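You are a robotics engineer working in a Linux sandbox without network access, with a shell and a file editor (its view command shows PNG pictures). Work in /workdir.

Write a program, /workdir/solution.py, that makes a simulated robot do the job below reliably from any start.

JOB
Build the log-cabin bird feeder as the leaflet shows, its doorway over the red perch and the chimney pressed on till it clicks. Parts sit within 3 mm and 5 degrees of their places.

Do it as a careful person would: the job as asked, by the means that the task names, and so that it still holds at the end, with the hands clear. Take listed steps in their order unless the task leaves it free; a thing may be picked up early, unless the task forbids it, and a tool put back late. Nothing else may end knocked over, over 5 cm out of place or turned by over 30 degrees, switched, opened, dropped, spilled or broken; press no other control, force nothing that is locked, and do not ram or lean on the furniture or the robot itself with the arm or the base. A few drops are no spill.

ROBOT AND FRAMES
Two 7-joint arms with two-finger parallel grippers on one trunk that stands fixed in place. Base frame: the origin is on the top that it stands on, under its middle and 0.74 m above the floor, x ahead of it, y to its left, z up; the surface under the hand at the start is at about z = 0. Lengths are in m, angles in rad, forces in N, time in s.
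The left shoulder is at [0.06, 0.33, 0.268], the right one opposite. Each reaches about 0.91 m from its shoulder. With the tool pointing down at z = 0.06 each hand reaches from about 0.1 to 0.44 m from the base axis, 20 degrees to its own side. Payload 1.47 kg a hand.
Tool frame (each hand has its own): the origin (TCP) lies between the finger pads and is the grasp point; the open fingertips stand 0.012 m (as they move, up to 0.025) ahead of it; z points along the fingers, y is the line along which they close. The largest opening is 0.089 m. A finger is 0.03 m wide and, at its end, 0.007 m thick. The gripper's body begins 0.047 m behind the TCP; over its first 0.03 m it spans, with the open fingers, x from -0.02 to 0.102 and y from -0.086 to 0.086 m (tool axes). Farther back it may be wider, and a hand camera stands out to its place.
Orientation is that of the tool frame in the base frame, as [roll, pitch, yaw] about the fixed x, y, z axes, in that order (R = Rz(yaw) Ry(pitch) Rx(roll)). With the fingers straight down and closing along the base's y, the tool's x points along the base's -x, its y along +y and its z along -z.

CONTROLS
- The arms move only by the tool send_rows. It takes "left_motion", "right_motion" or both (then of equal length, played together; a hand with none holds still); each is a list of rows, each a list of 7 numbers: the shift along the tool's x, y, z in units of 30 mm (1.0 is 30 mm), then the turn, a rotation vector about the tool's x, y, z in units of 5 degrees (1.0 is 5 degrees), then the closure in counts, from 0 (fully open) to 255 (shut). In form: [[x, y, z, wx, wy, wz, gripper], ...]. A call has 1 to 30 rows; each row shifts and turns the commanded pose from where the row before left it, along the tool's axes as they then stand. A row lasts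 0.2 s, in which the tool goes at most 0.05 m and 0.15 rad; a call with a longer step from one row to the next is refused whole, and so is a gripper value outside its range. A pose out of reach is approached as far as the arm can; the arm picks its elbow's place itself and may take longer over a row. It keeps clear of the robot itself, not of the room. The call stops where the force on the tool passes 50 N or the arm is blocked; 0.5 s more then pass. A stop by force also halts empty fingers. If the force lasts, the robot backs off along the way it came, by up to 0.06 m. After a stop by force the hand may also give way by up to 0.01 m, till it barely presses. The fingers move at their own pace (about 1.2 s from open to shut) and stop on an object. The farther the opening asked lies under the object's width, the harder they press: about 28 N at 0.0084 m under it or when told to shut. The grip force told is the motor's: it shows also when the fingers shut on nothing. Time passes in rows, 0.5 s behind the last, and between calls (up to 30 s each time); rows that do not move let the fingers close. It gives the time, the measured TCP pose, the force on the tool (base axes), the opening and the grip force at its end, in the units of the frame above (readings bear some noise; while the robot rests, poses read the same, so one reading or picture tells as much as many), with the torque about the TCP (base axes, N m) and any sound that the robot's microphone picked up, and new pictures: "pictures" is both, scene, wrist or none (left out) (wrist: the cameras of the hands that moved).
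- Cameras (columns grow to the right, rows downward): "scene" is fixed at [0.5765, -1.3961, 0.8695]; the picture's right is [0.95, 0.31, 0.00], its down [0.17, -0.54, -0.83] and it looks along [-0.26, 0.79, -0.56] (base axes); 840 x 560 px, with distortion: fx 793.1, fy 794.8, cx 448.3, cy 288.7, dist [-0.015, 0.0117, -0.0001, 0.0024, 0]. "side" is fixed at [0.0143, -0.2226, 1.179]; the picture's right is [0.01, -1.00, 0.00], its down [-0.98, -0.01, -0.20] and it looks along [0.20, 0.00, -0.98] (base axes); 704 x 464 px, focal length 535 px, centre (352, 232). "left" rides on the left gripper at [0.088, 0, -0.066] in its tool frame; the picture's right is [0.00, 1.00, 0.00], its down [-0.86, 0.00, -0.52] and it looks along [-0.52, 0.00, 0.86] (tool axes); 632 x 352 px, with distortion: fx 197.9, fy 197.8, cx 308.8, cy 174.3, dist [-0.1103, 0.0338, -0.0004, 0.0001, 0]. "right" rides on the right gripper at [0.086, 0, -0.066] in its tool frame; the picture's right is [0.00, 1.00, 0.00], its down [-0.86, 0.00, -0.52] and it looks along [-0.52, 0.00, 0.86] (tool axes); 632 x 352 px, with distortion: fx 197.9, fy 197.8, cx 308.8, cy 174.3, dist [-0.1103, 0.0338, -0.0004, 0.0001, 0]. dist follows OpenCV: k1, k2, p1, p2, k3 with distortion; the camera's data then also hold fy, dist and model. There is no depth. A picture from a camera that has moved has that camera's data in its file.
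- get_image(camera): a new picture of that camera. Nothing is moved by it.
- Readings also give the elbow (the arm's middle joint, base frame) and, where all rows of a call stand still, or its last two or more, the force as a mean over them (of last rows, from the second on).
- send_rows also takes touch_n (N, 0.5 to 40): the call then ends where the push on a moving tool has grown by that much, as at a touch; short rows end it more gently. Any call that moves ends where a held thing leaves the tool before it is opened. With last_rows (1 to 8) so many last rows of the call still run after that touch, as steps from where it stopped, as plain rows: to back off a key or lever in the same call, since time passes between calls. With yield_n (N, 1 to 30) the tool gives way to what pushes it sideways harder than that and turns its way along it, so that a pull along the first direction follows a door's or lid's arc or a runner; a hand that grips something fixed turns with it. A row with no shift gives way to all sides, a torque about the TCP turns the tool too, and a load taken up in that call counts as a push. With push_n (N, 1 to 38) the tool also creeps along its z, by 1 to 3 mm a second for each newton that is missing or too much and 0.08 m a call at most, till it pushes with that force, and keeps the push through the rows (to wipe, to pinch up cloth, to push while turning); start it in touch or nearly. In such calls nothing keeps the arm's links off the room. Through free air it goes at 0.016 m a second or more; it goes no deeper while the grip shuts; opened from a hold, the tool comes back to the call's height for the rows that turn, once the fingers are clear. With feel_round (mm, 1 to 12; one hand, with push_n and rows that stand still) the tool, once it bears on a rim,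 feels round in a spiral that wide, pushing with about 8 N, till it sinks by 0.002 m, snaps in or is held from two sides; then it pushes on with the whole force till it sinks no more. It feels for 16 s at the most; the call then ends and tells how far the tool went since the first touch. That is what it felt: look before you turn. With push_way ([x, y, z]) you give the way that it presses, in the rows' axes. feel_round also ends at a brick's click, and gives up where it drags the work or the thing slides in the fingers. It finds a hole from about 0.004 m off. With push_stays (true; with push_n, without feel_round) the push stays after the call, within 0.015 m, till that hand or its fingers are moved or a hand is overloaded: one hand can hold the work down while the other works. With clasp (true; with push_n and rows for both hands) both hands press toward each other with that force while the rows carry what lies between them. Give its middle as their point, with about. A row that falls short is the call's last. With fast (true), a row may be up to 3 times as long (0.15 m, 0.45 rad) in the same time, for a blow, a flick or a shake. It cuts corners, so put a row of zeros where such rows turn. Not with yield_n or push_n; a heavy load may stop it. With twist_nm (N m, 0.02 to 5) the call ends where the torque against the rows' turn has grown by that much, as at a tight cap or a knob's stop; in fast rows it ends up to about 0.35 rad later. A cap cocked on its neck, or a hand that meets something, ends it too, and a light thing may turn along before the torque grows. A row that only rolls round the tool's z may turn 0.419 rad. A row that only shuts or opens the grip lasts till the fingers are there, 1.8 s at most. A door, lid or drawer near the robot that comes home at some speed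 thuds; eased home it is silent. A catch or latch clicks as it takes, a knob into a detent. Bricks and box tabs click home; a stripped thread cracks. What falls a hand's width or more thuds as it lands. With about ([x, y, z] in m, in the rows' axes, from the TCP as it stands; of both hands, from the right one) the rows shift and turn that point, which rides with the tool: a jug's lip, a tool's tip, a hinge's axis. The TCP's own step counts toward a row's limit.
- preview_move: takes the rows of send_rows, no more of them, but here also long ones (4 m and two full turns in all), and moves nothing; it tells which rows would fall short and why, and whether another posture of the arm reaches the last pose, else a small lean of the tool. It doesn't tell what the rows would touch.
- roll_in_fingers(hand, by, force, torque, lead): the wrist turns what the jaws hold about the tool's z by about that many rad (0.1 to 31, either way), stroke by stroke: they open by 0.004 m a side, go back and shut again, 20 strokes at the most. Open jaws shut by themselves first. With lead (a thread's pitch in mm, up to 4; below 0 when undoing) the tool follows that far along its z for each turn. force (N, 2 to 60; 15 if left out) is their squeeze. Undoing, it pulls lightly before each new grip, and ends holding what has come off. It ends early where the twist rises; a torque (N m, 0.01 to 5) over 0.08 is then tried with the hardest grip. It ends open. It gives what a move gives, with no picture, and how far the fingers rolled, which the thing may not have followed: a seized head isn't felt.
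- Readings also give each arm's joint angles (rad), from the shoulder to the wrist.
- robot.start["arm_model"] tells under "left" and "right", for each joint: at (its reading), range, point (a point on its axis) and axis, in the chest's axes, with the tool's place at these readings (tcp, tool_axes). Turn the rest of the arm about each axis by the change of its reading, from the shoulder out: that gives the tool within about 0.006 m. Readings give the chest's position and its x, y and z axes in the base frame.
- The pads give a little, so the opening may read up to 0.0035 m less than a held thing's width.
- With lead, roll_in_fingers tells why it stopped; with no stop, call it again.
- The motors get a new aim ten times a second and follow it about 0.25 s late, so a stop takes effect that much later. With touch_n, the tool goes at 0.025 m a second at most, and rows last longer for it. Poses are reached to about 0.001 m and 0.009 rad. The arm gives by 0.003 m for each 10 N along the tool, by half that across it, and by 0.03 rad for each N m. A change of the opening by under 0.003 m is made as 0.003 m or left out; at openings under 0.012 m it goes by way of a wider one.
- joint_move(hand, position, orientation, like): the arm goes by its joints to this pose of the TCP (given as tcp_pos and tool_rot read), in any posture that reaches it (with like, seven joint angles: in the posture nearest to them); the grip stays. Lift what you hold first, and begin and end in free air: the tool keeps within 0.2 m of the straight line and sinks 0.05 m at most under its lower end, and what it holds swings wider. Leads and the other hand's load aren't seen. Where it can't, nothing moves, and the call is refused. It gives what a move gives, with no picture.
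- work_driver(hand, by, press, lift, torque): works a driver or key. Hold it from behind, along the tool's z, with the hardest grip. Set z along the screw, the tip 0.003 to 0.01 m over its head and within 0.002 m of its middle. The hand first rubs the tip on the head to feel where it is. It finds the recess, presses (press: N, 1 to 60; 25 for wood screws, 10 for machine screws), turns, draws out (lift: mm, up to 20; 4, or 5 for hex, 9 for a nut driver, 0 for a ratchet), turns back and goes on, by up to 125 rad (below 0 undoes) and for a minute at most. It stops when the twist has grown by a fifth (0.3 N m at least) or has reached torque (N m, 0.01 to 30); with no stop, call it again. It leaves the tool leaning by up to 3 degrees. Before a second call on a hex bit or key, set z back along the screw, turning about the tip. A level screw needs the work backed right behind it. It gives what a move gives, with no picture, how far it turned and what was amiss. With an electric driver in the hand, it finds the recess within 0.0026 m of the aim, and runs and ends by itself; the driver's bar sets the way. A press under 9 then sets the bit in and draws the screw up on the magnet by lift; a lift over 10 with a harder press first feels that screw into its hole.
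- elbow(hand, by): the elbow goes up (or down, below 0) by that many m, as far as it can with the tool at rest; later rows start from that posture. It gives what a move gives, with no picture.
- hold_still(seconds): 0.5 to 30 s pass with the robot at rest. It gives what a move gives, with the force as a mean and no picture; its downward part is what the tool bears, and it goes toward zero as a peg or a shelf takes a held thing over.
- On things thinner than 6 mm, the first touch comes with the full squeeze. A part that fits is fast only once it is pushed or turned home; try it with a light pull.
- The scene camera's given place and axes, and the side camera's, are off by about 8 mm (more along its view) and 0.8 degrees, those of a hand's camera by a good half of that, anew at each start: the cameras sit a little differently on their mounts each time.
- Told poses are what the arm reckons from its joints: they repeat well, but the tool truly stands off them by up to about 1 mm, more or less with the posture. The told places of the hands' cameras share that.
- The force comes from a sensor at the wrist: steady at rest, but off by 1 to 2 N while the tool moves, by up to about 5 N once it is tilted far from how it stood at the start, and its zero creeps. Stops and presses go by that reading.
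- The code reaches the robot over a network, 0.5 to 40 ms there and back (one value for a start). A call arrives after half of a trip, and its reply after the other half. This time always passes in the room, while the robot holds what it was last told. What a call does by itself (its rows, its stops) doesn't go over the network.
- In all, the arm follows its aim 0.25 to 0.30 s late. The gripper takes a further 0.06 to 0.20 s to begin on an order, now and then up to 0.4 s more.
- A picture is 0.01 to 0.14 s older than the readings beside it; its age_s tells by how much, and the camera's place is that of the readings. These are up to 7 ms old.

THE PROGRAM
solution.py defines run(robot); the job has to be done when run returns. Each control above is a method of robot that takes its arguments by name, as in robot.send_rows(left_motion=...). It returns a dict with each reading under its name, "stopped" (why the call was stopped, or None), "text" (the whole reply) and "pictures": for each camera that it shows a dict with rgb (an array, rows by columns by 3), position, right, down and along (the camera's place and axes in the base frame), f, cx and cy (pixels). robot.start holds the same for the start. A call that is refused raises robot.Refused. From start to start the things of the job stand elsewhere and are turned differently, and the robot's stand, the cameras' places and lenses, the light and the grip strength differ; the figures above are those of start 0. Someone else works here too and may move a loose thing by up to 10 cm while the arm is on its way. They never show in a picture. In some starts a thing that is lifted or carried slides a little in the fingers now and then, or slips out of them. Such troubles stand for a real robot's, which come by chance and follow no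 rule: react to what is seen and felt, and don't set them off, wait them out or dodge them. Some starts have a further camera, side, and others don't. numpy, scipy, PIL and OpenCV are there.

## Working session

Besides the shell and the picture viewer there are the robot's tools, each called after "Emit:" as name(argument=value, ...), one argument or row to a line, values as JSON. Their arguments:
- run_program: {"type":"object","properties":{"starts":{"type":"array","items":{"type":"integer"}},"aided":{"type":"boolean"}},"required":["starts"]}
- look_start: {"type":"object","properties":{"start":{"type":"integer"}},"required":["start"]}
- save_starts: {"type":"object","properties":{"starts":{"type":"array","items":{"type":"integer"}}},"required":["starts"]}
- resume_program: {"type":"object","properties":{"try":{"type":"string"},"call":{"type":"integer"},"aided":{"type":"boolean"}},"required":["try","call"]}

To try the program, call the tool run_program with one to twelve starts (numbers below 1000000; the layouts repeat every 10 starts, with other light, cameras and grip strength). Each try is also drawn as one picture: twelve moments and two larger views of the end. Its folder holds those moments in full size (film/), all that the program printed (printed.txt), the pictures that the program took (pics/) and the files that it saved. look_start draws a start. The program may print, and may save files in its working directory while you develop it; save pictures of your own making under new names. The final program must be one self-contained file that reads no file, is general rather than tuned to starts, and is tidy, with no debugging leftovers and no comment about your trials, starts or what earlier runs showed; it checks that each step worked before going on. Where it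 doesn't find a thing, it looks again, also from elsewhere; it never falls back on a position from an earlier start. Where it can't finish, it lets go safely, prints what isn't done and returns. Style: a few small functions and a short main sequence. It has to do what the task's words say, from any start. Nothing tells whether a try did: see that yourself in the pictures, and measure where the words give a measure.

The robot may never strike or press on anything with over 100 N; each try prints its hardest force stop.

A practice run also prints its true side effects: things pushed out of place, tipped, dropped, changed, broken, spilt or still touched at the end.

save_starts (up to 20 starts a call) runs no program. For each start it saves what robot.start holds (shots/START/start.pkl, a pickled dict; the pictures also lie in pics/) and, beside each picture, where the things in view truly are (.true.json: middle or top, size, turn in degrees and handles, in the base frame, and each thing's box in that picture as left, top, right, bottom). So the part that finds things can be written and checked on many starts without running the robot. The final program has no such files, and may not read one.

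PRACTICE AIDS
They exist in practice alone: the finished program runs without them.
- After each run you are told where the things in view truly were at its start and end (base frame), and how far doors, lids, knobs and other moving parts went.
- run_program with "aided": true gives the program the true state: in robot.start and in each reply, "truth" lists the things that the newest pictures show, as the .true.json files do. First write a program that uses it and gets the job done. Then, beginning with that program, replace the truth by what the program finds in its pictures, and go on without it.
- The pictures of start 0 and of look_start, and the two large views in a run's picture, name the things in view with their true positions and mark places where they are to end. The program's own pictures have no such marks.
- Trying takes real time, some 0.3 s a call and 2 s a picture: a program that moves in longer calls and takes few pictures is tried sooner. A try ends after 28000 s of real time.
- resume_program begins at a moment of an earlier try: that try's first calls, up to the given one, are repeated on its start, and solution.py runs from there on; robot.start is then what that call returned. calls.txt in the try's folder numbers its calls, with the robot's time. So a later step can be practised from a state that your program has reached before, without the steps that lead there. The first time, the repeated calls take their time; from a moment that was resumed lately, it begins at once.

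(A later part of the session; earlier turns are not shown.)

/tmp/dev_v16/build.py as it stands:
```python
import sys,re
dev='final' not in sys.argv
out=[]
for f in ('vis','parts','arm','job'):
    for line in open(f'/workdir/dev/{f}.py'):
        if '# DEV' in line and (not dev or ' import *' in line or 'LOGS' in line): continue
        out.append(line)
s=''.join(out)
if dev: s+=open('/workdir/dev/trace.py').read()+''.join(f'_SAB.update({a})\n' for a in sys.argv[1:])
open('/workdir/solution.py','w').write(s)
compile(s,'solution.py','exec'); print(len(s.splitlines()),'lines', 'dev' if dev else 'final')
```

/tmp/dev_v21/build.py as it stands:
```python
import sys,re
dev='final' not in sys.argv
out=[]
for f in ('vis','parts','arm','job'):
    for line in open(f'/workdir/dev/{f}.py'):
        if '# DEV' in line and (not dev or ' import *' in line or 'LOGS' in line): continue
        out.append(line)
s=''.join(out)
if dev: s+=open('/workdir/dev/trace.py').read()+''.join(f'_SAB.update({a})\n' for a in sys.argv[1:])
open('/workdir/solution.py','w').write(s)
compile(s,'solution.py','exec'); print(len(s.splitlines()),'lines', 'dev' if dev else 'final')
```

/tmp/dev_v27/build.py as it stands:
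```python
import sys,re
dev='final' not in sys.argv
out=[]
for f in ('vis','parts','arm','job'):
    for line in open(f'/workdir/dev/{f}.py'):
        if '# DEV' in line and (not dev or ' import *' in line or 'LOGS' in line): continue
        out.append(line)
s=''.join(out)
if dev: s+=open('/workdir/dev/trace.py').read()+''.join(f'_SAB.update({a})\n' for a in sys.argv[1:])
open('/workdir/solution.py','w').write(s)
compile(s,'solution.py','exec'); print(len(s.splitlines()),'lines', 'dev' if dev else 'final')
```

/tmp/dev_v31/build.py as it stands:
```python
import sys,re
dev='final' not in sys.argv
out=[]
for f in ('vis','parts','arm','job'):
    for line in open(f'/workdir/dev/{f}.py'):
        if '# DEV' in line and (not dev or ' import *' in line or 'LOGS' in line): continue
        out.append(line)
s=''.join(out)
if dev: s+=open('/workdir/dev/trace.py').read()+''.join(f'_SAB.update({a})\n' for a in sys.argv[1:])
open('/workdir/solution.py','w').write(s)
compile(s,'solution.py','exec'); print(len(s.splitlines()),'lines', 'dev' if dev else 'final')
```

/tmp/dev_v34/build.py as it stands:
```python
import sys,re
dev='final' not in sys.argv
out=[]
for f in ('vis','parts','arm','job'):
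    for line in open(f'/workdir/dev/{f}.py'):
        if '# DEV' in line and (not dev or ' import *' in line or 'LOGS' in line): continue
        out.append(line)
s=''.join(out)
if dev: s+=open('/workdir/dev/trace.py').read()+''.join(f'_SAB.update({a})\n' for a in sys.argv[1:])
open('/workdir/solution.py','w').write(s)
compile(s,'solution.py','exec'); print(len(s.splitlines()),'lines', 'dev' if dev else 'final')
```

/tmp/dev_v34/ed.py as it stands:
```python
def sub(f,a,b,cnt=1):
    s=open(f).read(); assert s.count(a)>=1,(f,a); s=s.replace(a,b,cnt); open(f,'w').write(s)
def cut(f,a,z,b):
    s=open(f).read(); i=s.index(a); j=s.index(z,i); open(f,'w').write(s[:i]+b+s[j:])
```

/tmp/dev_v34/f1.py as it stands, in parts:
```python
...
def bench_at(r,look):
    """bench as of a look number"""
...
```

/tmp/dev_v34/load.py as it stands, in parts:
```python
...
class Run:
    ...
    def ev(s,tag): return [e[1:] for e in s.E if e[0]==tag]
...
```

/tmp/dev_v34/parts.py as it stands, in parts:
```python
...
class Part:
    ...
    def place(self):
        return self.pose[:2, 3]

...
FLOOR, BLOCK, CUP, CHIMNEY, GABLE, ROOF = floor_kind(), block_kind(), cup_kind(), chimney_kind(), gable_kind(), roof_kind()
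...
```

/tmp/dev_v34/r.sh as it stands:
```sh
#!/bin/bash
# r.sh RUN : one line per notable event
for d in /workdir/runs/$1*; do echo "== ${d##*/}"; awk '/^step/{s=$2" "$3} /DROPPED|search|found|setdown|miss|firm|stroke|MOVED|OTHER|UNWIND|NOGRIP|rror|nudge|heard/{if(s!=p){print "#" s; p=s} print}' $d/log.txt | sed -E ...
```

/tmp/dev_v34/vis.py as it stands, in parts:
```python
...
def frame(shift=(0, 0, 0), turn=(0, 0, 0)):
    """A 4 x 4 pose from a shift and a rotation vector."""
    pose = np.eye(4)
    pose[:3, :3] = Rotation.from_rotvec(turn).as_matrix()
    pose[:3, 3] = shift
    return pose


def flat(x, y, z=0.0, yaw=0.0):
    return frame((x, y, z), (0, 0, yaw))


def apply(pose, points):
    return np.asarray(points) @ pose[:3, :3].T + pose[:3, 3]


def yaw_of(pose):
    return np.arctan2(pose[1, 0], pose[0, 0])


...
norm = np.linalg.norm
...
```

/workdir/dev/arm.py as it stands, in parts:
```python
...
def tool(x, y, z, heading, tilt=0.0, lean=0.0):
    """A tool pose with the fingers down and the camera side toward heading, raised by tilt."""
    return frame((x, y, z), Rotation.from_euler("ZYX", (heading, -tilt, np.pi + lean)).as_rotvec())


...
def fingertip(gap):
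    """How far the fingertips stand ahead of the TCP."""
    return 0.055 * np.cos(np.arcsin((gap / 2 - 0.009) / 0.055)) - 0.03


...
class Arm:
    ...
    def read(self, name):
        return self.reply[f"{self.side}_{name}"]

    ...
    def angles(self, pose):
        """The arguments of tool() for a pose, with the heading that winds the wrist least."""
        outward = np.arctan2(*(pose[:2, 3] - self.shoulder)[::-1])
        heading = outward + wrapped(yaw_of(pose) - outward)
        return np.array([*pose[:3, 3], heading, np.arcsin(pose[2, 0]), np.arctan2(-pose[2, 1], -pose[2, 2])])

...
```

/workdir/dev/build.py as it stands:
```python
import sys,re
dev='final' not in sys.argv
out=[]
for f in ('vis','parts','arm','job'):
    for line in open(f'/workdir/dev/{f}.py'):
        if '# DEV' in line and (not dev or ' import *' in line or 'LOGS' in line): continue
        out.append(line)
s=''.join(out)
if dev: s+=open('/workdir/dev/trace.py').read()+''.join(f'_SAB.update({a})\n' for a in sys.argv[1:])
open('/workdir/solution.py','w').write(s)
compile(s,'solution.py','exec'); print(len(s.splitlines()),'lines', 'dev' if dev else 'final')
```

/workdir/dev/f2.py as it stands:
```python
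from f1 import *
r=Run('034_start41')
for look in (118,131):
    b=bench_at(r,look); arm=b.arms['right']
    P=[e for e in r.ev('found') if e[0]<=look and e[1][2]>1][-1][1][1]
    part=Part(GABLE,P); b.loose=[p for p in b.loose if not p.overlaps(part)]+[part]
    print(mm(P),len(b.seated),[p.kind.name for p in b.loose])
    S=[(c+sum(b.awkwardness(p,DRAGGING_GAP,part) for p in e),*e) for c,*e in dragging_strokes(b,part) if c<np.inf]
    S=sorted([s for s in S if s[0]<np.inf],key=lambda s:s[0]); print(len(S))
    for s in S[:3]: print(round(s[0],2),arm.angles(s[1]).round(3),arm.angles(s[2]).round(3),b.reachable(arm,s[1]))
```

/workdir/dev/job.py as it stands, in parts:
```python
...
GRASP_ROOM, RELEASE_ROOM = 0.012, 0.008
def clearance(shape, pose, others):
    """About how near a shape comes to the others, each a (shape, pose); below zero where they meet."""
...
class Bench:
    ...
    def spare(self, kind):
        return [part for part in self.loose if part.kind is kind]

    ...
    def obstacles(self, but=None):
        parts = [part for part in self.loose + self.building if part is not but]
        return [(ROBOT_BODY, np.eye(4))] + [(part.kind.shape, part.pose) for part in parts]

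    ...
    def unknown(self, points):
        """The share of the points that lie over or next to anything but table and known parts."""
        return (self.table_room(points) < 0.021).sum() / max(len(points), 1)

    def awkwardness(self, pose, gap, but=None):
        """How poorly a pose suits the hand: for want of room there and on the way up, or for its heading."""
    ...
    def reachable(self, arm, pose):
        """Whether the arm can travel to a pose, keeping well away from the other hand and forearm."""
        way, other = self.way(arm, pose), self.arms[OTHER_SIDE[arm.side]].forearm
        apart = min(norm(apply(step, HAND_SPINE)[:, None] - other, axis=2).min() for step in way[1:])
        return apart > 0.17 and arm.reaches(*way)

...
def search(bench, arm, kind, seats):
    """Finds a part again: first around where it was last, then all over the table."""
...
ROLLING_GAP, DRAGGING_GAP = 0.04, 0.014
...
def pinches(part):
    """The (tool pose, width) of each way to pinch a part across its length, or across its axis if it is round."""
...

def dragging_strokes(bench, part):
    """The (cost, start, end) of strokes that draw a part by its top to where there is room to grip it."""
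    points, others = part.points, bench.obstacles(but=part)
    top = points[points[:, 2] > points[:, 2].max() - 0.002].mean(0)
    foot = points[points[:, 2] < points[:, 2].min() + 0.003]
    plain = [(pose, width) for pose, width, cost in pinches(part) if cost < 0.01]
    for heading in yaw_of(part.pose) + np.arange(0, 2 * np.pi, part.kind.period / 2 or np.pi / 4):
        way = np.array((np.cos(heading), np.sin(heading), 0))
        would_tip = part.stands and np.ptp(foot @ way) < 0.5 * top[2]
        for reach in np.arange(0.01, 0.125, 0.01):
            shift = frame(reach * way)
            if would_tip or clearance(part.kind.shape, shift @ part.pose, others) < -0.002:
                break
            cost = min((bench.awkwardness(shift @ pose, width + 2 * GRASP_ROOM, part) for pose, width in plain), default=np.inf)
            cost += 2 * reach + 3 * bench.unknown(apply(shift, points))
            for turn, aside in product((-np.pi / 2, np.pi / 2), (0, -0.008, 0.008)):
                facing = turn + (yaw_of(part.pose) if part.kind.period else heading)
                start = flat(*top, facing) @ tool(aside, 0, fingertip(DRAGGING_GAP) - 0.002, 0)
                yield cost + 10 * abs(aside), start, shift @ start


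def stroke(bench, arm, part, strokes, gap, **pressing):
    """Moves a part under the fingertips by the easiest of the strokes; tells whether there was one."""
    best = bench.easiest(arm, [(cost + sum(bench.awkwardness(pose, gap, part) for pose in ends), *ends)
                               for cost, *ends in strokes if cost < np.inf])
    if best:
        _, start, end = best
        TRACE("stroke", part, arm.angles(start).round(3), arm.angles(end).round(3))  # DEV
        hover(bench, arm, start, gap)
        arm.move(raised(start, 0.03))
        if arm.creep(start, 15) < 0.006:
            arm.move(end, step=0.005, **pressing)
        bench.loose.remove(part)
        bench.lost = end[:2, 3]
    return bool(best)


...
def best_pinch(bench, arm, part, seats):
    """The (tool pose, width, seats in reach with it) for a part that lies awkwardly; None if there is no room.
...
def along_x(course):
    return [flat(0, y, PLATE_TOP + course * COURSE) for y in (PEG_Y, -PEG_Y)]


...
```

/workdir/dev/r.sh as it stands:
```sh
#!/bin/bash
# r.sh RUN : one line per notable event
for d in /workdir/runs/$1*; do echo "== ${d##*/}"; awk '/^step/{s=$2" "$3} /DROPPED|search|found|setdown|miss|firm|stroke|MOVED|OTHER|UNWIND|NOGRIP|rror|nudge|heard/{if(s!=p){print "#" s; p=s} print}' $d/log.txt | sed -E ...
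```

```bash
cd /workdir && python3 dev/build.py "p=0.75,kinds=['gable','roof'],most=3,rows=(3,28)"
```

```text
1644 lines dev
```

Emit:
run_program(
  starts=[41,42,46,47,48],
)

```text
start 41: the program ran to its end; ended at 1424 s after 750 calls; force stops 0; side effects: none; picture: runs/035_start41/film.png
truly, at the start (base frame, m): long log middle [0.315, -0.096, 0.01], turned 0.0 degrees; long log middle [0.294, -0.041, 0.01], turned -2.0 degrees; long log middle [0.209, 0.006, 0.01], turned 1.0 degrees; long log middle [0.276, 0.063, 0.01], turned 7.0 degrees; long log middle [0.277, 0.131, 0.01], turned -1.0 degrees; short log middle [0.175, -0.457, 0.01], turned -91.0 degrees; short log middle [0.26, -0.482, 0.01], turned -90.0 degrees; short log middle [0.083, -0.563, 0.01], turned -122.0 degrees; short log middle [0.181, -0.676, 0.01], turned -99.0 degrees; door block middle [0.104, 0.132, 0.01], turned -87.0 degrees; feeder gable middle [0.386, -0.651, 0.035], turned -88.0 degrees; door block middle [0.281, 0.214, 0.01], turned -106.0 degrees; feeder gable middle [0.392, -0.721, 0.035], turned -99.0 degrees; seed cup middle [0.436, 0.099, 0.02], turned -102.0 degrees; feeder roof middle [0.387, -0.499, 0.047], turned -87.0 degrees; feeder chimney middle [0.348, 0.184, 0.02], turned -170.0 degrees
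truly, at the end (base frame, m): long log middle [0.32, -0.275, 0.066], turned -105.0 degrees; long log middle [0.223, -0.248, 0.026], turned -105.0 degrees; long log middle [0.319, -0.274, 0.026], turned -105.0 degrees; long log middle [0.223, -0.248, 0.106], turned -106.0 degrees; long log middle [0.32, -0.275, 0.106], turned -105.0 degrees; short log middle [0.254, -0.328, 0.086], turned -15.0 degrees; short log middle [0.29, -0.193, 0.046], turned -15.0 degrees; short log middle [0.253, -0.329, 0.046], turned 165.0 degrees; short log middle [0.29, -0.194, 0.086], turned -15.0 degrees; door block middle [0.205, -0.316, 0.066], turned -105.0 degrees; feeder gable middle [0.253, -0.329, 0.151], turned -106.0 degrees; door block middle [0.241, -0.181, 0.066], turned -105.0 degrees; feeder gable middle [0.29, -0.194, 0.151], turned -105.0 degrees; seed cup middle [0.271, -0.261, 0.036], turned -95.0 degrees; feeder roof middle [0.271, -0.262, 0.172], turned -105.0 degrees; feeder chimney middle [0.271, -0.262, 0.226], turned -165.0 degrees
cpu 446 looks 195

start 42: the program ran to its end; ended at 1271 s after 625 calls; force stops 0; side effects: none; picture: runs/035_start42/film.png
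truly, at the start (base frame, m): long log middle [0.29, -0.112, 0.01], turned -6.0 degrees; long log middle [0.288, -0.053, 0.01], turned 4.0 degrees; long log middle [0.259, 0.009, 0.01], turned 1.0 degrees; long log middle [0.272, 0.063, 0.01], turned -2.0 degrees; long log middle [0.282, 0.115, 0.01], turned 0.0 degrees; short log middle [0.141, -0.458, 0.01], turned -116.0 degrees; short log middle [0.233, -0.487, 0.01], turned -86.0 degrees; short log middle [0.104, -0.665, 0.01], turned -104.0 degrees; short log middle [0.229, -0.689, 0.01], turned -63.0 degrees; door block middle [0.073, 0.153, 0.01], turned -59.0 degrees; feeder gable middle [0.377, -0.653, 0.035], turned -88.0 degrees; door block middle [0.241, 0.21, 0.01], turned -88.0 degrees; feeder gable middle [0.396, -0.732, 0.035], turned -69.0 degrees; seed cup middle [0.329, 0.175, 0.02], turned -103.0 degrees; feeder roof middle [0.393, -0.503, 0.047], turned -96.0 degrees; feeder chimney middle [0.51, 0.052, 0.02], turned -156.0 degrees
truly, at the end (base frame, m): long log middle [0.355, -0.261, 0.026], turned -90.0 degrees; long log middle [0.255, -0.261, 0.026], turned -90.0 degrees; long log middle [0.355, -0.262, 0.066], turned -90.0 degrees; long log middle [0.255, -0.26, 0.106], turned -90.0 degrees; long log middle [0.355, -0.261, 0.106], turned -90.0 degrees; short log middle [0.305, -0.331, 0.086], turned 0.0 degrees; short log middle [0.306, -0.191, 0.046], turned 0.0 degrees; short log middle [0.305, -0.191, 0.086], turned 0.0 degrees; short log middle [0.306, -0.331, 0.046], turned 0.0 degrees; door block middle [0.255, -0.191, 0.066], turned -58.0 degrees; feeder gable middle [0.304, -0.191, 0.151], turned -89.0 degrees; door block middle [0.256, -0.331, 0.066], turned -91.0 degrees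; feeder gable middle [0.304, -0.331, 0.151], turned 90.0 degrees; seed cup middle [0.305, -0.261, 0.036], turned -81.0 degrees; feeder roof middle [0.49, -0.323, 0.036], turned -84.0 degrees; feeder chimney middle [0.51, 0.052, 0.02], turned -156.0 degrees
Not done: no roof was found. Not in place: roof, chimney. The chimney is not pressed home.
cpu 482 looks 184

start 46: the program ran to its end; ended at 1086 s after 619 calls; force stops 0; side effects: none; picture: runs/035_start46/film.png
truly, at the start (base frame, m): long log middle [0.256, -0.108, 0.01], turned 6.0 degrees; long log middle [0.24, -0.046, 0.01], turned 5.0 degrees; long log middle [0.309, 0.015, 0.01], turned 3.0 degrees; long log middle [0.282, 0.06, 0.01], turned 0.0 degrees; long log middle [0.19, 0.12, 0.01], turned -2.0 degrees; short log middle [0.16, -0.472, 0.01], turned -96.0 degrees; short log middle [0.274, -0.473, 0.01], turned -92.0 degrees; short log middle [0.162, -0.661, 0.01], turned -76.0 degrees; short log middle [0.241, -0.704, 0.01], turned -88.0 degrees; door block middle [0.093, 0.069, 0.01], turned -117.0 degrees; feeder gable middle [0.405, -0.653, 0.035], turned -85.0 degrees; door block middle [0.272, 0.182, 0.01], turned -96.0 degrees; feeder gable middle [0.377, -0.715, 0.035], turned -103.0 degrees; seed cup middle [0.34, 0.213, 0.02], turned -76.0 degrees; feeder roof middle [0.41, -0.498, 0.047], turned -90.0 degrees; feeder chimney middle [0.326, 0.12, 0.02], turned 170.0 degrees
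truly, at the end (base frame, m): long log middle [0.257, -0.262, 0.026], turned -90.0 degrees; long log middle [0.357, -0.262, 0.026], turned -90.0 degrees; long log middle [0.357, -0.262, 0.106], turned -90.0 degrees; long log middle [0.257, -0.262, 0.106], turned -90.0 degrees; long log middle [0.357, -0.262, 0.066], turned -90.0 degrees; short log middle [0.307, -0.331, 0.086], turned 0.0 degrees; short log middle [0.307, -0.191, 0.046], turned 0.0 degrees; short log middle [0.307, -0.332, 0.046], turned 0.0 degrees; short log middle [0.307, -0.191, 0.086], turned 0.0 degrees; door block middle [0.258, -0.191, 0.066], turned -162.0 degrees; feeder gable middle [0.308, -0.192, 0.151], turned -90.0 degrees; door block middle [0.256, -0.332, 0.066], turned -91.0 degrees; feeder gable middle [0.307, -0.332, 0.151], turned -90.0 degrees; seed cup middle [0.306, -0.261, 0.036], turned -63.0 degrees; feeder roof middle [0.307, -0.263, 0.172], turned -90.0 degrees; feeder chimney middle [0.307, -0.263, 0.226], turned 170.0 degrees
cpu 326 looks 169

start 47: the program ran to its end; ended at 1207 s after 584 calls; force stops 0; side effects: none; picture: runs/035_start47/film.png
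truly, at the start (base frame, m): long log middle [0.245, -0.107, 0.01], turned 8.0 degrees; long log middle [0.272, -0.043, 0.01], turned 1.0 degrees; long log middle [0.206, 0.006, 0.01], turned -4.0 degrees; long log middle [0.26, 0.061, 0.01], turned 2.0 degrees; long log middle [0.289, 0.121, 0.01], turned 2.0 degrees; short log middle [0.154, -0.435, 0.01], turned -80.0 degrees; short log middle [0.215, -0.488, 0.01], turned -97.0 degrees; short log middle [0.125, -0.606, 0.01], turned -104.0 degrees; short log middle [0.236, -0.666, 0.01], turned -108.0 degrees; door block middle [0.122, 0.065, 0.01], turned -87.0 degrees; feeder gable middle [0.441, -0.658, 0.035], turned -95.0 degrees; door block middle [0.182, 0.209, 0.01], turned -63.0 degrees; feeder gable middle [0.463, -0.71, 0.035], turned -91.0 degrees; seed cup middle [0.338, 0.2, 0.02], turned -76.0 degrees; feeder roof middle [0.387, -0.516, 0.047], turned -92.0 degrees; feeder chimney middle [0.448, 0.134, 0.02], turned -176.0 degrees
truly, at the end (base frame, m): long log middle [0.255, -0.258, 0.026], turned -90.0 degrees; long log middle [0.256, -0.259, 0.106], turned -90.0 degrees; long log middle [0.356, -0.259, 0.066], turned -90.0 degrees; long log middle [0.356, -0.259, 0.026], turned -90.0 degrees; long log middle [0.356, -0.259, 0.106], turned -90.0 degrees; short log middle [0.305, -0.329, 0.086], turned 0.0 degrees; short log middle [0.306, -0.188, 0.046], turned 0.0 degrees; short log middle [0.305, -0.329, 0.046], turned 0.0 degrees; short log middle [0.306, -0.188, 0.086], turned 0.0 degrees; door block middle [0.255, -0.329, 0.066], turned -91.0 degrees; feeder gable middle [0.292, -0.404, 0.019], turned -88.0 degrees; door block middle [0.256, -0.189, 0.066], turned -62.0 degrees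; feeder gable middle [0.306, -0.189, 0.151], turned -90.0 degrees; seed cup middle [0.304, -0.259, 0.036], turned -54.0 degrees; feeder roof middle [0.391, -0.534, 0.047], turned -91.0 degrees; feeder chimney middle [0.448, 0.134, 0.02], turned -176.0 degrees
Not done: the gable lies where it can't be picked up. Not in place: gable, roof, chimney. The chimney is not pressed home.
cpu 438 looks 157

start 48: the program ran to its end; ended at 1203 s after 690 calls; force stops 0; side effects: none; picture: runs/035_start48/film.png
truly, at the start (base frame, m): long log middle [0.308, -0.097, 0.01], turned -2.0 degrees; long log middle [0.292, -0.047, 0.01], turned 3.0 degrees; long log middle [0.268, 0.015, 0.01], turned -1.0 degrees; long log middle [0.28, 0.063, 0.01], turned -1.0 degrees; long log middle [0.333, 0.12, 0.01], turned -6.0 degrees; short log middle [0.162, -0.416, 0.01], turned -103.0 degrees; short log middle [0.238, -0.479, 0.01], turned -84.0 degrees; short log middle [0.096, -0.603, 0.01], turned -122.0 degrees; short log middle [0.2, -0.677, 0.01], turned -84.0 degrees; door block middle [0.164, 0.2, 0.01], turned -110.0 degrees; feeder gable middle [0.418, -0.656, 0.035], turned -95.0 degrees; door block middle [0.263, 0.211, 0.01], turned -82.0 degrees; feeder gable middle [0.41, -0.719, 0.035], turned -79.0 degrees; seed cup middle [0.325, 0.202, 0.02], turned -92.0 degrees; feeder roof middle [0.376, -0.516, 0.047], turned -88.0 degrees; feeder chimney middle [0.493, 0.19, 0.02], turned 171.0 degrees
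truly, at the end (base frame, m): long log middle [0.256, -0.26, 0.026], turned -90.0 degrees; long log middle [0.355, -0.26, 0.026], turned -90.0 degrees; long log middle [0.356, -0.261, 0.066], turned -90.0 degrees; long log middle [0.256, -0.261, 0.106], turned -90.0 degrees; long log middle [0.356, -0.261, 0.106], turned -90.0 degrees; short log middle [0.305, -0.33, 0.086], turned 0.0 degrees; short log middle [0.306, -0.19, 0.046], turned 0.0 degrees; short log middle [0.306, -0.331, 0.046], turned 180.0 degrees; short log middle [0.307, -0.189, 0.086], turned 0.0 degrees; door block middle [0.255, -0.19, 0.066], turned -109.0 degrees; feeder gable middle [0.306, -0.331, 0.151], turned -90.0 degrees; door block middle [0.255, -0.331, 0.066], turned 61.0 degrees; feeder gable middle [0.306, -0.19, 0.151], turned -90.0 degrees; seed cup middle [0.306, -0.261, 0.036], turned -83.0 degrees; feeder roof middle [0.306, -0.26, 0.172], turned -90.0 degrees; feeder chimney middle [0.306, -0.26, 0.226], turned 169.0 degrees
cpu 371 looks 183
```

```bash
cd /workdir && W=64 dev/r.sh 035 | cut -c1-1300
```

```text
== 035_start41

long log; miss 0.1410; setdown long log [61,-141,1] [-0,1,0] [ 0.1 -0.14 0.03 0.004 0.; search 2; found long log [59,-140,0] [0,0,-0] 0.0000 [0.8789 380]; setdown long log [459,-40,0] [0,0,-90] [ 0.46 -0.04 0.031 -1.57; 229.5 l n0 UNWIND; search 4; found long log [458,-41,0] [-0,-0,-90] 0.0000 [0.7782 735]; 302.0 l n0 UNWIND; firm 0.0865;
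short log; 367.9 r n22 {'touch_n': 4} stopped in row 22 (right hand): TOUC;
long log; NOGRIP ; search 4; found long log [275,61,0] [0,0,7] 0.0000 [0.8490 735]; NOGRIP ; search 4; found long log [276,128,0] [0,0,179] 0.0000 [0.7910 732];
gable [0,; DROPPED ; search 4; found gable [284,-456,35] [-104,-43,8] 1.9693 [0.9718 461]; search 4; found gable [284,-456,35] [-104,-43,8] 1.9734 [0.9778 541]; NOGRIP ; search 4; found gable [282,-451,35] [55,-133,-95] 1.9688 [0.9778 541]; NOGRIP ; search 4; found gable [280,-447,34] [-104,-41,8] 1.9553 [0.9871 541]; setdown gable [207,-538,75] [-21,93,-2] [ 0.24 -0.54 0.076 1.38; 1016.7 r n4 SABOTAGE ['heard: thud']; DROPPED ; search 4; found gable [296,-469,19] [-75,-72,55] 1.7268 [0.9078 510]; stroke gable(297,-469,19,83) [ 0.302 -0.402 0.058 -0.123 0. -0.; search 2; search 4; found gable [286,-465,8] [67,-68,-71] 1.5390 [0.8871 505]; search 4; found gable [287,-464,8] [68,-69,-70] 1.5564 [0.8877 552]; 1256.5 r n9 SABOTAGE ['heard: thud']; DROPPED ; search 4; found gable [290,-460,8] [69,-68,-68] 1.5605 [0.8614 541];
chimney [0,; 1417.8 l n10 {'push_n': 12} ['heard: snap'];
== 035_start42

gable [0,; 463.1 r n7 SABOTAGE ['heard: thud']; DROPPED ; search 4; found gable [366,-653,0] [-0,-0,-176] 0.0000 [0.9674 522]; 548.8 r n9 SABOTAGE ['heard: thud']; DROPPED ; search 4; found gable [404,-774,8] [-20,116,-116] 1.5692 [0.8692 535];
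roof [0,; DROPPED ; search 4; search 4; search 2; search 4; search 4; search 3; search 4; search 3; search 4; OTHER ARM ; search 4; search 4; search 4; search 4; search 4; search 2;
== 035_start46

seed cup; NOGRIP ; search 4; found seed cup [327,290,0] [0,0,7] 0.0000 [0.7565 542];
long log; search 4;
short log; nudge;
gable [0,; 589.0 r n10 SABOTAGE ['heard: thud']; DROPPED ; search 4; search 4; search 4; search 4; found gable [181,-607,7] [67,69,70] 1.5576 [0.8317 499]; search 4; found gable [181,-607,7] [-69,68,-68] 1.5592 [0.8777 564]; 843.2 r n8 SABOTAGE ['heard: thud']; DROPPED ; search 4; found gable [178,-614,7] [67,71,72] 1.5581 [0.9488 586]; nudge; nudge; nudge;
roof [0,; 959.1 r n9 SABOTAGE ['heard: thud']; DROPPED ; search 4; found roof [410,-494,0] [0,0,91] 0.0000 [0.8300 1465];
chimney [0,; 1079.5 l n10 {'push_n': 22} ['heard: snap'];
== 035_start47

short log; NOGRIP ; search 4; found short log [222,-540,0] [0,0,84] 0.0000 [0.7763 657];
gable [0,; DROPPED ; search 4; found gable [369,-371,15] [5,38,-156] 0.4845 [0.9412 561]; stroke gable(370,-371,15,-162) [ 0.367 -0.389 0.103 -1.265 0. -; search 4; found gable [359,-380,3] [-0,38,-175] 0.4335 [0.8526 441]; stroke gable(359,-380,3,-179) [ 0.36 -0.394 0.093 -1.56 0. -0. ; search 3; found gable [321,-379,4] [32,0,-0] 0.5579 [0.7529 344]; stroke gable(321,-380,4,-0) [ 0.322 -0.408 0.09 -1.575 0. -0. ]; search 4; found gable [314,-378,4] [0,-57,170] 0.6474 [0.8822 416]; stroke gable(314,-378,5,180) [ 0.315 -0.412 0.088 -1.577 0. -0.; search 4; found gable [308,-377,5] [42,0,-0] 0.7408 [0.8349 424]; stroke gable(308,-377,6,-0) [ 0.308 -0.416 0.085 -1.578 0. -0. ; search 4; found gable [303,-375,7] [-0,-78,161] 0.9080 [0.9134 531]; stroke gable(303,-375,8,180) [ 0.303 -0.423 0.08 -1.576 0. -0. ; search 4; found gable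 [300,-373,7] [-0,-87,156] 1.0207 [0.9168 553]; stroke gable(300,-374,7,180) [ 0.299 -0.427 0.074 -1.579 0. -0.; search 4; found gable [296,-372,7] [65,-0,-0] 1.1488 [0.9203 527]; stroke gable(296,-372,8,-0) [ 0.296 -0.429 0.067 -1.578 0. -0. ; search 4; search 4; found gable [292,-370,9] [74,-0,0] 1.3078 [0.9648 540]; search 4; found gable [292,-370,9] [1,110,-142] 1.3191 [0.9218 473]; OTHER ARM ; 1204.1 l n0 UNWIND;
== 035_start48

seed cup; 93.8 l n26 {'touch_n': 4} left ['heard: thud']; DROPPED ; search 3;
short log; NOGRIP ; search 4; found short log [256,-607,0] [0,0,93] 0.0000 [0.8521 656]; DROPPED ; search 2; found short log [153,-418,0] [0,0,58] 0.0000 [0.8394 330];
long log; 538.1 l n16 left ['heard: thud']; DROPPED ; search 4; found long log [357,-49,0] [0,0,135] 0.0000 [0.8451 678];
gable [0,; DROPPED ; search 4; search 4; search 4; search 4; found gable [173,-635,8] [75,55,56] 1.5490 [0.8562 473]; search 4; found gable [173,-635,7] [75,54,57] 1.5333 [0.8805 586]; 886.5 r n12 SABOTAGE ['heard: thud']; DROPPED ; search 4; found gable [179,-531,8] [-79,50,-50] 1.5789 [0.8897 544]; 957.2 r n8 SABOTAGE ['heard: thud']; DROPPED ; search 4; found gable [192,-516,8] [-83,40,-40] 1.5791 [0.9110 618]; search 4; found gable [193,-516,8] [46,95,96] 1.5614 [0.8551 552];
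chimney [0,; 1197.0 l n10 {'push_n': 22} ['heard: snap'];
```

```bash
cd /workdir && grep -n "^ floor\|^step\|^mount\|miss\|firm\|seated\|check" runs/035_start41/log.txt | head -32 | cut -c1-130; grep -n -B12 "^ miss" runs/035_start41/log.txt | sed -E 's/ T\[[^]]*\]//; s/, /,/g' | cut -c1-170
```

```text
15:mount left [5.0, -1.3, 0.8] [-0.7, 0.0, 0.3] floor [304.8, -260.7, 0.0] [0.0, 0.0, -0.0] [0.7828 2836]
33:mount right [-1.8, 1.7, 5.2] [-0.2, 0.4, -0.2] floor [303.8, -260.3, 0.0] [0.0, 0.0, -0.0] [0.8123 2765]
41:step seed cup [0.0, 0.0, 16.0] [0.0, 0.0, 0.0]
65: floor [0.8, -0.4, 0.0] [0.0, 0.0, 0.2] [0.8027 0]
69: seated [0.7, 0.9, -0.3] [0.2, -0.0, 0.2]
73: check seed cup [-0.7, 0.9, 0.0] [0.0, 0.0, -0.0] [0.8246 114] 0.9878
74: floor [-0.7, 0.8, 0.0] [0.0, 0.0, -0.0] [0.7763 0]
75:step long log [-50.0, 0.0, 16.0] [0.0, 0.0, 90.0]
101: floor [-0.1, -0.2, 0.0] [0.0, 0.0, 0.1] [0.7533 0]
102: miss 0.1410
127:step long log [-50.0, 0.0, 16.0] [0.0, 0.0, 90.0]
181:step long log [-50.0, 0.0, 16.0] [0.0, 0.0, 90.0]
205: floor [-0.1, 0.9, 0.0] [0.0, 0.0, -0.0] [0.7379 0]
208: seated [-0.3, -0.1, -0.5] [-0.1, 0.3, 0.1]
212: check long log [-0.2, 0.5, 0.0] [0.0, 0.0, 0.2] [0.5714 112] 0.9688
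213: floor [0.1, -0.6, 0.0] [0.0, 0.0, -0.0] [0.7127 0]
214:step long log [50.0, 0.0, 16.0] [0.0, 0.0, 90.0]
242: floor [1.2, -0.1, 0.0] [0.0, 0.0, -0.2] [0.8290 0]
248: firm 0.0865
251: seated [1.1, -0.3, 85.8] [-0.2, -0.5, -0.2]
255: check long log [1.8, -3.3, 0.0] [0.0, 0.0, -0.5] [0.8106 132] 0.9722
256: floor [2.0, -1.2, 0.0] [0.0, 0.0, -0.8] [0.6032 0]
258:step short log [0.0, 70.0, 36.0] [0.0, 0.0, 0.0]
282: floor [-2.5, 1.0, 0.0] [0.0, 0.0, -0.2] [0.5735 0]
285: seated [0.4, 0.1, -1.0] [0.2, 0.1, 0.1]
289: check short log [0.3, 0.3, 0.0] [0.0, 0.0, 0.3] [0.9000 100] 0.9667
290: floor [0.5, 0.0, 0.0] [0.0, 0.0, 0.3] [0.8060 0]
291:step short log [0.0, -70.0, 36.0] [0.0, 0.0, 0.0]
315: floor [-0.4, -0.2, 0.0] [0.0, 0.0, 0.1] [0.7579 0]
318: seated [0.1, -0.2, -1.1] [-0.0, 0.1, 0.2]
322: check short log [-0.7, 0.2, 0.0] [0.0, 0.0, 0.0] [0.8800 100] 0.9667
323: floor [-0.2, -0.1, 0.0] [0.0, 0.0, -0.1] [0.8020 0]
90-  123.3 l n18  p[0.2896,-0.2995,0.1844,-1.564,0.307,-0.0056] F[0.0,0.3,-0.7] gap 0.0246 27.7   off [0.1,0.2,1.1] [-0.2,-0.2,-0.1]
91-  look#25 left
92- hold long log [0.5,-0.3,0.1] [-0.1,-0.0,0.2] [0.7595 79] [288.3,-260.8,154.4] [-0.1,0.3,-89.7]
93- SLID [-0.9,-0.4,1.1] [-0.1,2.5,0.3] 0.8846
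94- SLID [-0.9,-0.7,3.7] [-0.1,3.5,0.5] 0.9231
95-  124.6 l n4  p[0.2393,-0.299,0.1866,-1.565,0.309,-0.0056] F[0.1,0.2,-0.5] gap 0.0246 27.8   off [0.1,-19.5,-1.1] [-0.2,-0.1,-0.0]
96-  look#26 left
97- hold long log [0.2,-0.3,-0.1] [-0.1,-0.3,0.0] [0.7848 79] [237.3,-259.2,160.0] [2.3,2.9,-89.4]
98-  126.0 l n3  p[0.2551,-0.2993,0.1859,-1.569,0.314,0.0036] F[0.2,0.2,-0.6] gap 0.0246 27.6   off [0.2,-0.3,-0.4] [0.3,0.2,0.2]
99-  look#27 left
100- hold long log [-0.0,0.1,0.0] [-0.1,0.0,0.1] [0.8974 78] [253.5,-259.6,159.1] [2.4,2.4,-89.3]
101- floor [-0.1,-0.2,0.0] [0.0,0.0,0.1] [0.7533 0]
102: miss 0.1410
```

```bash
cd /workdir && sed -n '75,89p;236,256p' runs/035_start41/log.txt | sed -E 's/ T\[[^]]*\]//; s/, /,/g; s/stopped in //' | cut -c1-150; grep -n "^ floor" runs/035_start41/log.txt | awk -F'[][,]' '{ if (($2>3||$2<-3||$3>3||$3<-3)) print }' | cut -c1-100
```

```text
step long log [-50.0,0.0,16.0] [0.0,0.0,90.0]
 grasp long log(314,-96,0,0) [ 0.354 -0.096  0.031  0.003  0.3   -0.   ]
  108.4 l n8  p[0.354,-0.0954,0.1832,0.005,0.3,-0.0036] F[0.4,0.2,0.3] gap 0.0577 0.0   off [0.0,-0.9,0.1] [-0.2,0.0,-0.1]
  109.6 l n1  p[0.354,-0.0955,0.1831,0.005,0.3,-0.0016] F[0.4,0.2,0.4] gap 0.0355 0.1  
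  look#22 left
  seen [long log(316,-96,0,0)] n=15
 grip long log(316,-96,0,0) [ 0.356 -0.096  0.031  0.003  0.3   -0.   ] 0.0240
  112.0 l n3  p[0.356,-0.0966,0.1011,0.005,0.3,0.0006] F[0.1,0.3,0.5] gap 0.0355 0.1   off [-0.0,0.4,-0.1] [0.1,-0.0,-0.1]
  115.5 l n15 {'touch_n': 4} p[0.3557,-0.0959,0.0302,0.005,0.3,-0.0016] F[0.3,0.3,0.6] gap 0.0355 0.0   off [-0.6,-0.3,0.7] [-0.1,0.0,-0.1]
  116.9 l n1  p[0.3556,-0.0963,0.0302,0.005,0.3,-0.0016] F[0.3,0.4,0.5] gap 0.0246 27.8  
  look#23 left
 near long log [ 0.0001 -0.0008] [0.7391 46] [316.2,-97.2,0.0] [0.0,0.0,0.1]
  119.0 l n7  p[0.3562,-0.096,0.1849,0.005,0.3,-0.0016] F[-0.1,0.2,-0.3] gap 0.0246 28.4   off [0.1,-0.1,0.6] [-0.0,0.0,-0.1]
  look#24 left
 hold long log [0.0,-0.7,0.3] [0.0,0.6,-0.2] [0.9114 79] [316.8,-96.9,155.0] [0.0,0.6,0.1]
  322.5 l n4  p[0.3191,-0.2981,0.186,-1.565,0.305,-0.0036] F[0.2,0.4,-0.6] gap 0.0246 27.2   off [-0.1,0.7,-0.1] [0.0,0.1,-0.0]
  look#49 left
 hold long log [-0.2,0.5,-0.2] [-0.1,-0.2,0.2] [0.9375 80] [318.2,-260.1,155.1] [-0.3,-0.2,-89.7]
  323.8 l n3  p[0.3546,-0.2976,0.1856,-1.565,0.304,-0.0016] F[0.4,0.7,-0.9] gap 0.0246 27.7   off [-0.5,0.2,0.1] [0.1,0.1,-0.0]
  look#50 left
 hold long log [-0.1,-0.6,-0.1] [-0.0,-0.0,0.0] [0.9506 81] [353.1,-259.4,154.7] [-0.2,-0.3,-89.7]
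 floor [1.2,-0.1,0.0] [0.0,0.0,-0.2] [0.8290 0]
  325.0 l n1  p[0.3567,-0.2985,0.1725,-1.574,0.293,-0.0056] F[0.2,0.4,-0.5] gap 0.0246 27.9   off [0.4,-0.4,-0.5] [-0.2,-0.3,0.2]
  327.1 l n26 {'touch_n': 4} p[0.3557,-0.2979,0.1407,-1.571,0.302,-0.0016] F[0.8,0.5,-3.0] gap 0.0246 28.0 row 8 (left hand): TOUCH' 
  328.3 l n20 {'touch_n': 6} p[0.3563,-0.2986,0.1388,-1.574,0.307,-0.0016] F[0.4,1.1,-3.4] gap 0.0246 27.9 row 3 (left hand): TOUCH' 
  329.6 l n20 {'touch_n': 6} p[0.3559,-0.2992,0.1334,-1.574,0.298,-0.0056] F[-0.1,1.2,0.4] gap 0.0246 27.7 row 4 (left hand): TOUCH' 
  330.7 l n19 {'touch_n': 8} p[0.356,-0.2992,0.1332,-1.574,0.3,-0.0056] F[-0.2,1.4,0.2] gap 0.0246 28.0 row 3 (left hand): TOUCH' 
 firm 0.0865
  332.0 l n19 {'touch_n': 12} p[0.3561,-0.2991,0.1331,-1.573,0.302,-0.0036] F[-0.3,0.7,0.2] gap 0.0246 27.7 row 4 (left hand): TOUCH' 
  333.2 l n19 {'touch_n': 14} p[0.356,-0.2991,0.1328,-1.573,0.307,-0.0056] F[-0.6,1.5,0.3] gap 0.0246 27.9 row 4 (left hand): TOUCH' 
 seated [1.1,-0.3,85.8] [-0.2,-0.5,-0.2]
  334.2 l n1  p[0.3566,-0.2982,0.1327,-1.573,0.295,-0.0046] F[0.2,0.4,-0.3] gap 0.0331 0.1  
  335.6 l n3  p[0.3552,-0.2985,0.1936,-1.574,0.295,-0.0056] F[0.1,0.4,0.1] gap 0.0331 0.0   off [0.4,1.2,-0.7] [-0.2,-0.2,0.2]
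  look#51 left
 check long log [1.8,-3.3,0.0] [0.0,0.0,-0.5] [0.8106 132] 0.9722
 floor [2.0,-1.2,0.0] [0.0,0.0,-0.8] [0.6032 0]
803: floor [-14.9, -8.8, 0.0] [0.0, 0.0, -10.1] [0.3173 1]
805: floor [-32.1, -3.5, 0.0] [0.0, 0.0, 0.0] [0.3454 0]
806: floor [1.6, -32.5, 0.0] [0.0, 0.0, -1.0] [0.2535 0]
807: floor [-5.3, 33.3, 0.0] [0.0, 0.0, -0.7] [0.2694 0]
808: floor [25.7, -3.3, 0.0] [0.0, 0.0, 0.2] [0.2726 0]
809: floor [-33.8, -3.6, 0.0] [0.0, 0.0, -14.1] [0.7349 0]
```

```bash
cd /workdir && grep -A8 "^ stroke" runs/035_start41/log.txt | sed -E 's/ T\[[^]]*\]//; s/, /,/g; s/stopped in //' | cut -c1-170; grep -A6 "^ stroke" runs/035_start47/log.txt | grep "stroke\|push_n" | sed -E 's/ T\[[^]]*\]//; s/, /,/g; s/stopped in //' | cut -c1-170 | head -8
```

```text
 stroke gable(297,-469,19,83) [ 0.302 -0.402  0.058 -0.123  0.    -0.   ] [ 0.192 -0.388  0.058 -0.123  0.    -0.   ]
  1102.2 r n8  p[0.301,-0.402,0.2304,-0.124,-0.003,-0.0016] F[1.0,-0.3,1.0] gap 0.0281 0.0   off [-0.5,0.2,0.1] [-0.1,-0.2,0.1]
  1103.3 r n1  p[0.3015,-0.4015,0.2302,-0.124,-0.003,-0.0016] F[0.7,-0.3,0.4] gap 0.014 0.1  
  1104.7 r n4  p[0.3015,-0.401,0.0888,-0.122,-0.001,-0.0036] F[1.0,-0.4,0.5] gap 0.014 0.1   off [-0.1,-0.9,-0.5] [-0.2,-0.1,-0.1]
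  1106.7 r n7 {'touch_n': 15} p[0.3022,-0.4017,0.0601,-0.124,-0.0,-0.0056] F[0.3,-0.7,2.5] gap 0.014 0.2   off [0.6,-0.3,-1.8] [-0.3,-0.0,0.1]
  1110.9 r n23 {'push_n': 5} p[0.2187,-0.3919,0.0486,-0.127,0.002,0.0066] F[3.5,-2.3,0.5] gap 0.014 0.1   off [26.6,0.3,9.7] [0.4,0.1,0.2]
  1115.1 r n18  p[0.2273,-0.4813,0.2491,-1.216,-0.199,-0.0016] F[0.9,-0.5,0.3] gap 0.014 0.3   off [-0.5,-0.4,1.0] [-0.1,0.1,0.0]
  look#159 right
  1119.4 r n18  p[0.2842,-0.3503,0.249,0.389,-0.201,-0.0036] F[1.3,-0.5,1.0] gap 0.014 0.1   off [-0.4,-0.9,1.1] [-0.3,-0.1,-0.3]
 stroke gable(370,-371,15,-162) [ 0.367 -0.389  0.103 -1.265  0.    -0.   ] [ 0.319 -0.404  0.103 -1.265  0.    -0.   ]
  599.2 r n10 {'push_n': 5} p[0.319,-0.4042,0.0884,-1.265,-0.0,-0.0026] F[0.0,-0.8,-0.1] gap 0.014 0.0   off [0.6,0.1,14.1] [-0.1,0.0,-0.0]
 stroke gable(359,-380,3,-179) [ 0.36  -0.394  0.093 -1.56   0.    -0.   ] [ 0.32  -0.395  0.093 -1.56   0.    -0.   ]
  657.9 r n9 {'push_n': 5} p[0.3219,-0.3949,0.0916,-1.56,0.005,0.0066] F[3.2,-1.9,4.6] gap 0.0145 1.0   off [0.3,-2.2,1.0] [0.4,0.3,-0.0]
 stroke gable(321,-380,4,-0) [ 0.322 -0.408  0.09  -1.575  0.    -0.   ] [ 0.312 -0.408  0.09  -1.575  0.    -0.   ]
  710.9 r n3 {'push_n': 5} p[0.3125,-0.4079,0.0893,-1.57,0.007,0.0036] F[1.9,-1.5,2.8] gap 0.0145 1.2   off [0.2,-0.9,0.5] [0.2,0.4,-0.3]
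 stroke gable(314,-378,5,180) [ 0.315 -0.412  0.088 -1.577  0.    -0.   ] [ 0.305 -0.411  0.088 -1.577  0.    -0.   ]
  770.5 r n2 {'push_n': 5} p[0.3056,-0.4113,0.0867,-1.581,0.002,0.0016] F[0.6,-1.2,2.4] gap 0.014 0.6   off [-0.2,-0.8,1.0] [0.1,0.1,0.2]
```

```bash
cd /workdir && python3 - <<'EOF'
import glob,re,collections
C=collections.Counter(); per=[]; N=0; seen=set()
for d in sorted(glob.glob('runs/0*')):
    try: L=open(d+'/log.txt').read().splitlines()
    except Exception: continue
    if any('TOSS' in l for l in L) or not any(l.startswith('step roof') for l in L): continue
    N+=1; k=None; n=[]
    for i,l in enumerate(L):
        if l.startswith('step'): k=re.match(r'step ([a-z ]+)',l).group(1).strip()
        if l.startswith(' DROPPED') and 'SABOTAGE' not in L[i-1]:
            C[k]+=1; n.append(k[:7]+'@'+L[i-1].split()[0].split('.')[0])
    if n: per.append(d[5:].replace('_start',':')+' '+','.join(n))
print(N,C); print('; '.join(per))
EOF
```

```text
35 Counter({'long log': 7, 'gable': 4, 'roof': 3, 'seed cup': 2, 'door block': 1, 'short log': 1})
016:26 long lo@172,long lo@221,long lo@400; 028:5 door bl@280,gable@552; 031:31 roof@521; 031:9 long lo@149; 032:33 seed cu@87; 032:35 long lo@558,gable@902; 032:38 long lo@707,roof@860; 033:45 gable@482,gable@702; 034:45 roof@826; 035:48 seed cu@93,short l@437,long lo@538
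```

```bash
cd /workdir && python3 - <<'EOF'
import glob,re
for d in sorted(glob.glob('runs/0*')):
    try: L=open(d+'/log.txt').read().splitlines()
    except Exception: continue
    if any('TOSS' in l for l in L): continue
    k=None; t0=None
    for i,l in enumerate(L):
        if l.startswith('step'): k=re.match(r'step ([a-z ]+)',l).group(1).strip()
        if l.startswith(' grip'): g=i
        if l.startswith(' DROPPED') and 'SABOTAGE' not in L[i-1]:
            S=[x for x in L[g:i] if re.match(r'  \d',x)]
            t0=next((float(x.split()[0]) for x in S if re.search(r'gap [\d.]+ [12]\d\.',x)),0)
            p=re.search(r'p\[([^]]*)\]',L[i-1]).group(1).split(', ')
            print(d[5:].replace('_start',':'),k[:6],round(float(L[i-1].split()[0])-t0,1),[round(float(x),2) for x in p[:3]],'*' if 'touch' in L[i-1] else '',end=' | ')
EOF
```

```text
016:25 seed c 1.3 [0.33, 0.19, 0.18]  | 016:26 long l 1.3 [0.29, -0.1, 0.15]  | 016:26 long l 1.3 [0.29, -0.1, 0.18]  | 016:26 long l 3.0 [0.42, -0.09, 0.17]  | 028:5 door b 4.9 [0.27, -0.16, 0.19]  | 028:5 gable 1.8 [0.43, -0.73, 0.25]  | 028:9 long l 1.5 [0.32, -0.06, 0.19]  | 028:9 long l 1.4 [0.35, -0.09, 0.17]  | 028:9 long l 1.4 [0.36, -0.06, 0.18]  | 031:31 roof 1.6 [0.39, -0.5, 0.25]  | 031:9 long l 3.4 [0.35, -0.13, 0.19]  | 032:33 seed c 6.7 [0.31, -0.3, 0.19]  | 032:35 long l 1.5 [0.28, 0.01, 0.19]  | 032:35 gable 1.1 [0.36, -0.66, 0.2]  | 032:38 long l 1.6 [0.33, 0.12, 0.19]  | 032:38 roof 1.3 [0.37, -0.52, 0.23]  | 033:45 gable 1.8 [0.36, -0.66, 0.2]  | 033:45 gable 4.5 [0.43, -0.72, 0.23]  | 034:42 short  1.2 [0.23, -0.49, 0.12]  | 034:45 roof 1.4 [0.41, -0.52, 0.19]  | 035:48 seed c 11.5 [0.3, -0.26, 0.14] * | 035:48 short  1.8 [0.16, -0.43, 0.18]  | 035:48 long l 4.4 [0.37, -0.1, 0.18]  | 
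```

```bash
cd /workdir/dev && python3 - <<'EOF'
from ed import *
cut('job.py','def dragging_strokes(','def stroke(','''def dragging_strokes(bench, part):
    """The (cost, start, end) of strokes that draw a part by its top to where there is room to grip it."""
    points, others = part.points, bench.obstacles(but=part)
    top = points[points[:, 2] > points[:, 2].max() - 0.002].mean(0)
    foot = points[points[:, 2] < points[:, 2].min() + 0.003]
    plain = [(pose, width) for pose, width, cost in pinches(part) if cost < 0.01]
    for heading in yaw_of(part.pose) + np.arange(0, 2 * np.pi, part.kind.period / 2 or np.pi / 4):
        way = np.array((np.cos(heading), np.sin(heading), 0))
        if part.stands and np.ptp(foot @ way) < 0.5 * top[2]:
            continue  # it would tip over
        facing = yaw_of(part.pose) if part.kind.period else heading
        starts = [flat(*top, facing + turn) @ tool(aside, 0, fingertip(DRAGGING_GAP) - 0.002, 0)
                  for turn, aside in product((-np.pi / 2, np.pi / 2), (0, -0.008, 0.008))]
        for reach in np.arange(0.01, 0.125, 0.01):
            shift = frame(reach * way)
            starts = [start for start in starts if bench.awkwardness(shift @ start, DRAGGING_GAP, part) < np.inf]
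            if not starts or clearance(part.kind.shape, shift @ part.pose, others) < -0.002:
                break
            costs = [bench.awkwardness(shift @ pose, width + 2 * GRASP_ROOM, part) for pose, width in plain]
            cost = min(costs, default=np.inf) + 2 * reach + 3 * bench.unknown(apply(shift, points))
            yield from ((cost + 10 * norm(start[:2, 3] - top[:2]), start, shift @ start) for start in starts)


''')
EOF
python3 f2.py; cat > f3.py <<'EOF'
from f1 import *
r=Run('033_start41')
F=r.ev('found'); look=F[0][0]
b=bench_at(r,look); arm=b.arms['right']
part=Part(GABLE,F[0][1][1]); b.loose.append(part)
print([ (p.kind.name,p.place.round(3)) for p in b.loose])
for part in b.spare(GABLE):
    S=[(c+sum(b.awkwardness(p,DRAGGING_GAP,part) for p in e),*e) for c,*e in dragging_strokes(b,part) if c<np.inf]
    S=sorted([s for s in S if s[0]<np.inf],key=lambda s:s[0]); print(len(S), best_pinch(b,arm,part,along_x(5)) is not None)
    for s in S[:2]: print(round(s[0],2),arm.angles(s[1]).round(3),arm.angles(s[2]).round(3),b.reachable(arm,s[1]))
EOF
python3 f3.py
```

```text
[279.7, -149.7, 24.6] [3.9, 139.4, 109.8] 12 ['gable', 'chimney', 'roof', 'gable']
26
0.85 [ 0.284 -0.139  0.057 -1.632  0.    -0.   ] [ 0.289 -0.05   0.057 -1.632  0.    -0.   ] True
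0.86 [ 0.284 -0.139  0.057  1.509  0.    -0.   ] [ 0.288 -0.08   0.057  1.509  0.    -0.   ] True
0.87 [ 0.284 -0.139  0.057 -1.632  0.    -0.   ] [ 0.184 -0.133  0.057 -1.632  0.    -0.   ] True
[279.7, -149.7, 24.6] [3.9, 139.4, 109.8] 12 ['roof', 'chimney', 'gable']
26
0.89 [ 0.284 -0.139  0.057 -1.632  0.    -0.   ] [ 0.289 -0.05   0.057 -1.632  0.    -0.   ] True
0.89 [ 0.284 -0.139  0.057  1.509  0.    -0.   ] [ 0.288 -0.08   0.057  1.509  0.    -0.   ] True
0.91 [ 0.284 -0.139  0.057 -1.632  0.    -0.   ] [ 0.184 -0.133  0.057 -1.632  0.    -0.   ] TrueTraceback (most recent call last):
  File "/workdir/dev/f3.py", line 4, in <module>
    b=bench_at(r,look); arm=b.arms['right']
  File "/workdir/dev/f1.py", line 23, in bench_at
    parts=[Part(KINDS[k],P) for k,P in known]; b.floor=parts[0].pose
                                       ^^^^^
TypeError: 'NoneType' object is not iterable
```

```bash
cd /workdir/dev && sed -i 's/b=bench_at(r,look)/b=bench_at(r,look+1)/; s/look=F\[0\]\[0\]/F=[f for f in F if f[1][0]=="gable"]; look=F[0][0]/' f3.py && python3 f3.py
```

```text
[('roof', array([ 0.386, -0.498])), ('gable', array([ 0.385, -0.653])), ('chimney', array([0.348, 0.184])), ('gable', array([ 0.372, -0.633]))]
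28 False
0.63 [ 0.386 -0.661  0.092 -1.541  0.    -0.   ] [ 0.446 -0.659  0.092 -1.541  0.    -0.   ] True
0.65 [ 0.386 -0.661  0.092 -1.541  0.    -0.   ] [ 0.456 -0.658  0.092 -1.541  0.    -0.   ] True
28 False
0.63 [ 0.372 -0.625  0.092 -1.54   0.    -0.   ] [ 0.312 -0.627  0.092 -1.54   0.    -0.   ] True
0.65 [ 0.372 -0.625  0.092 -1.54   0.    -0.   ] [ 0.302 -0.627  0.092 -1.54   0.    -0.   ] True
```

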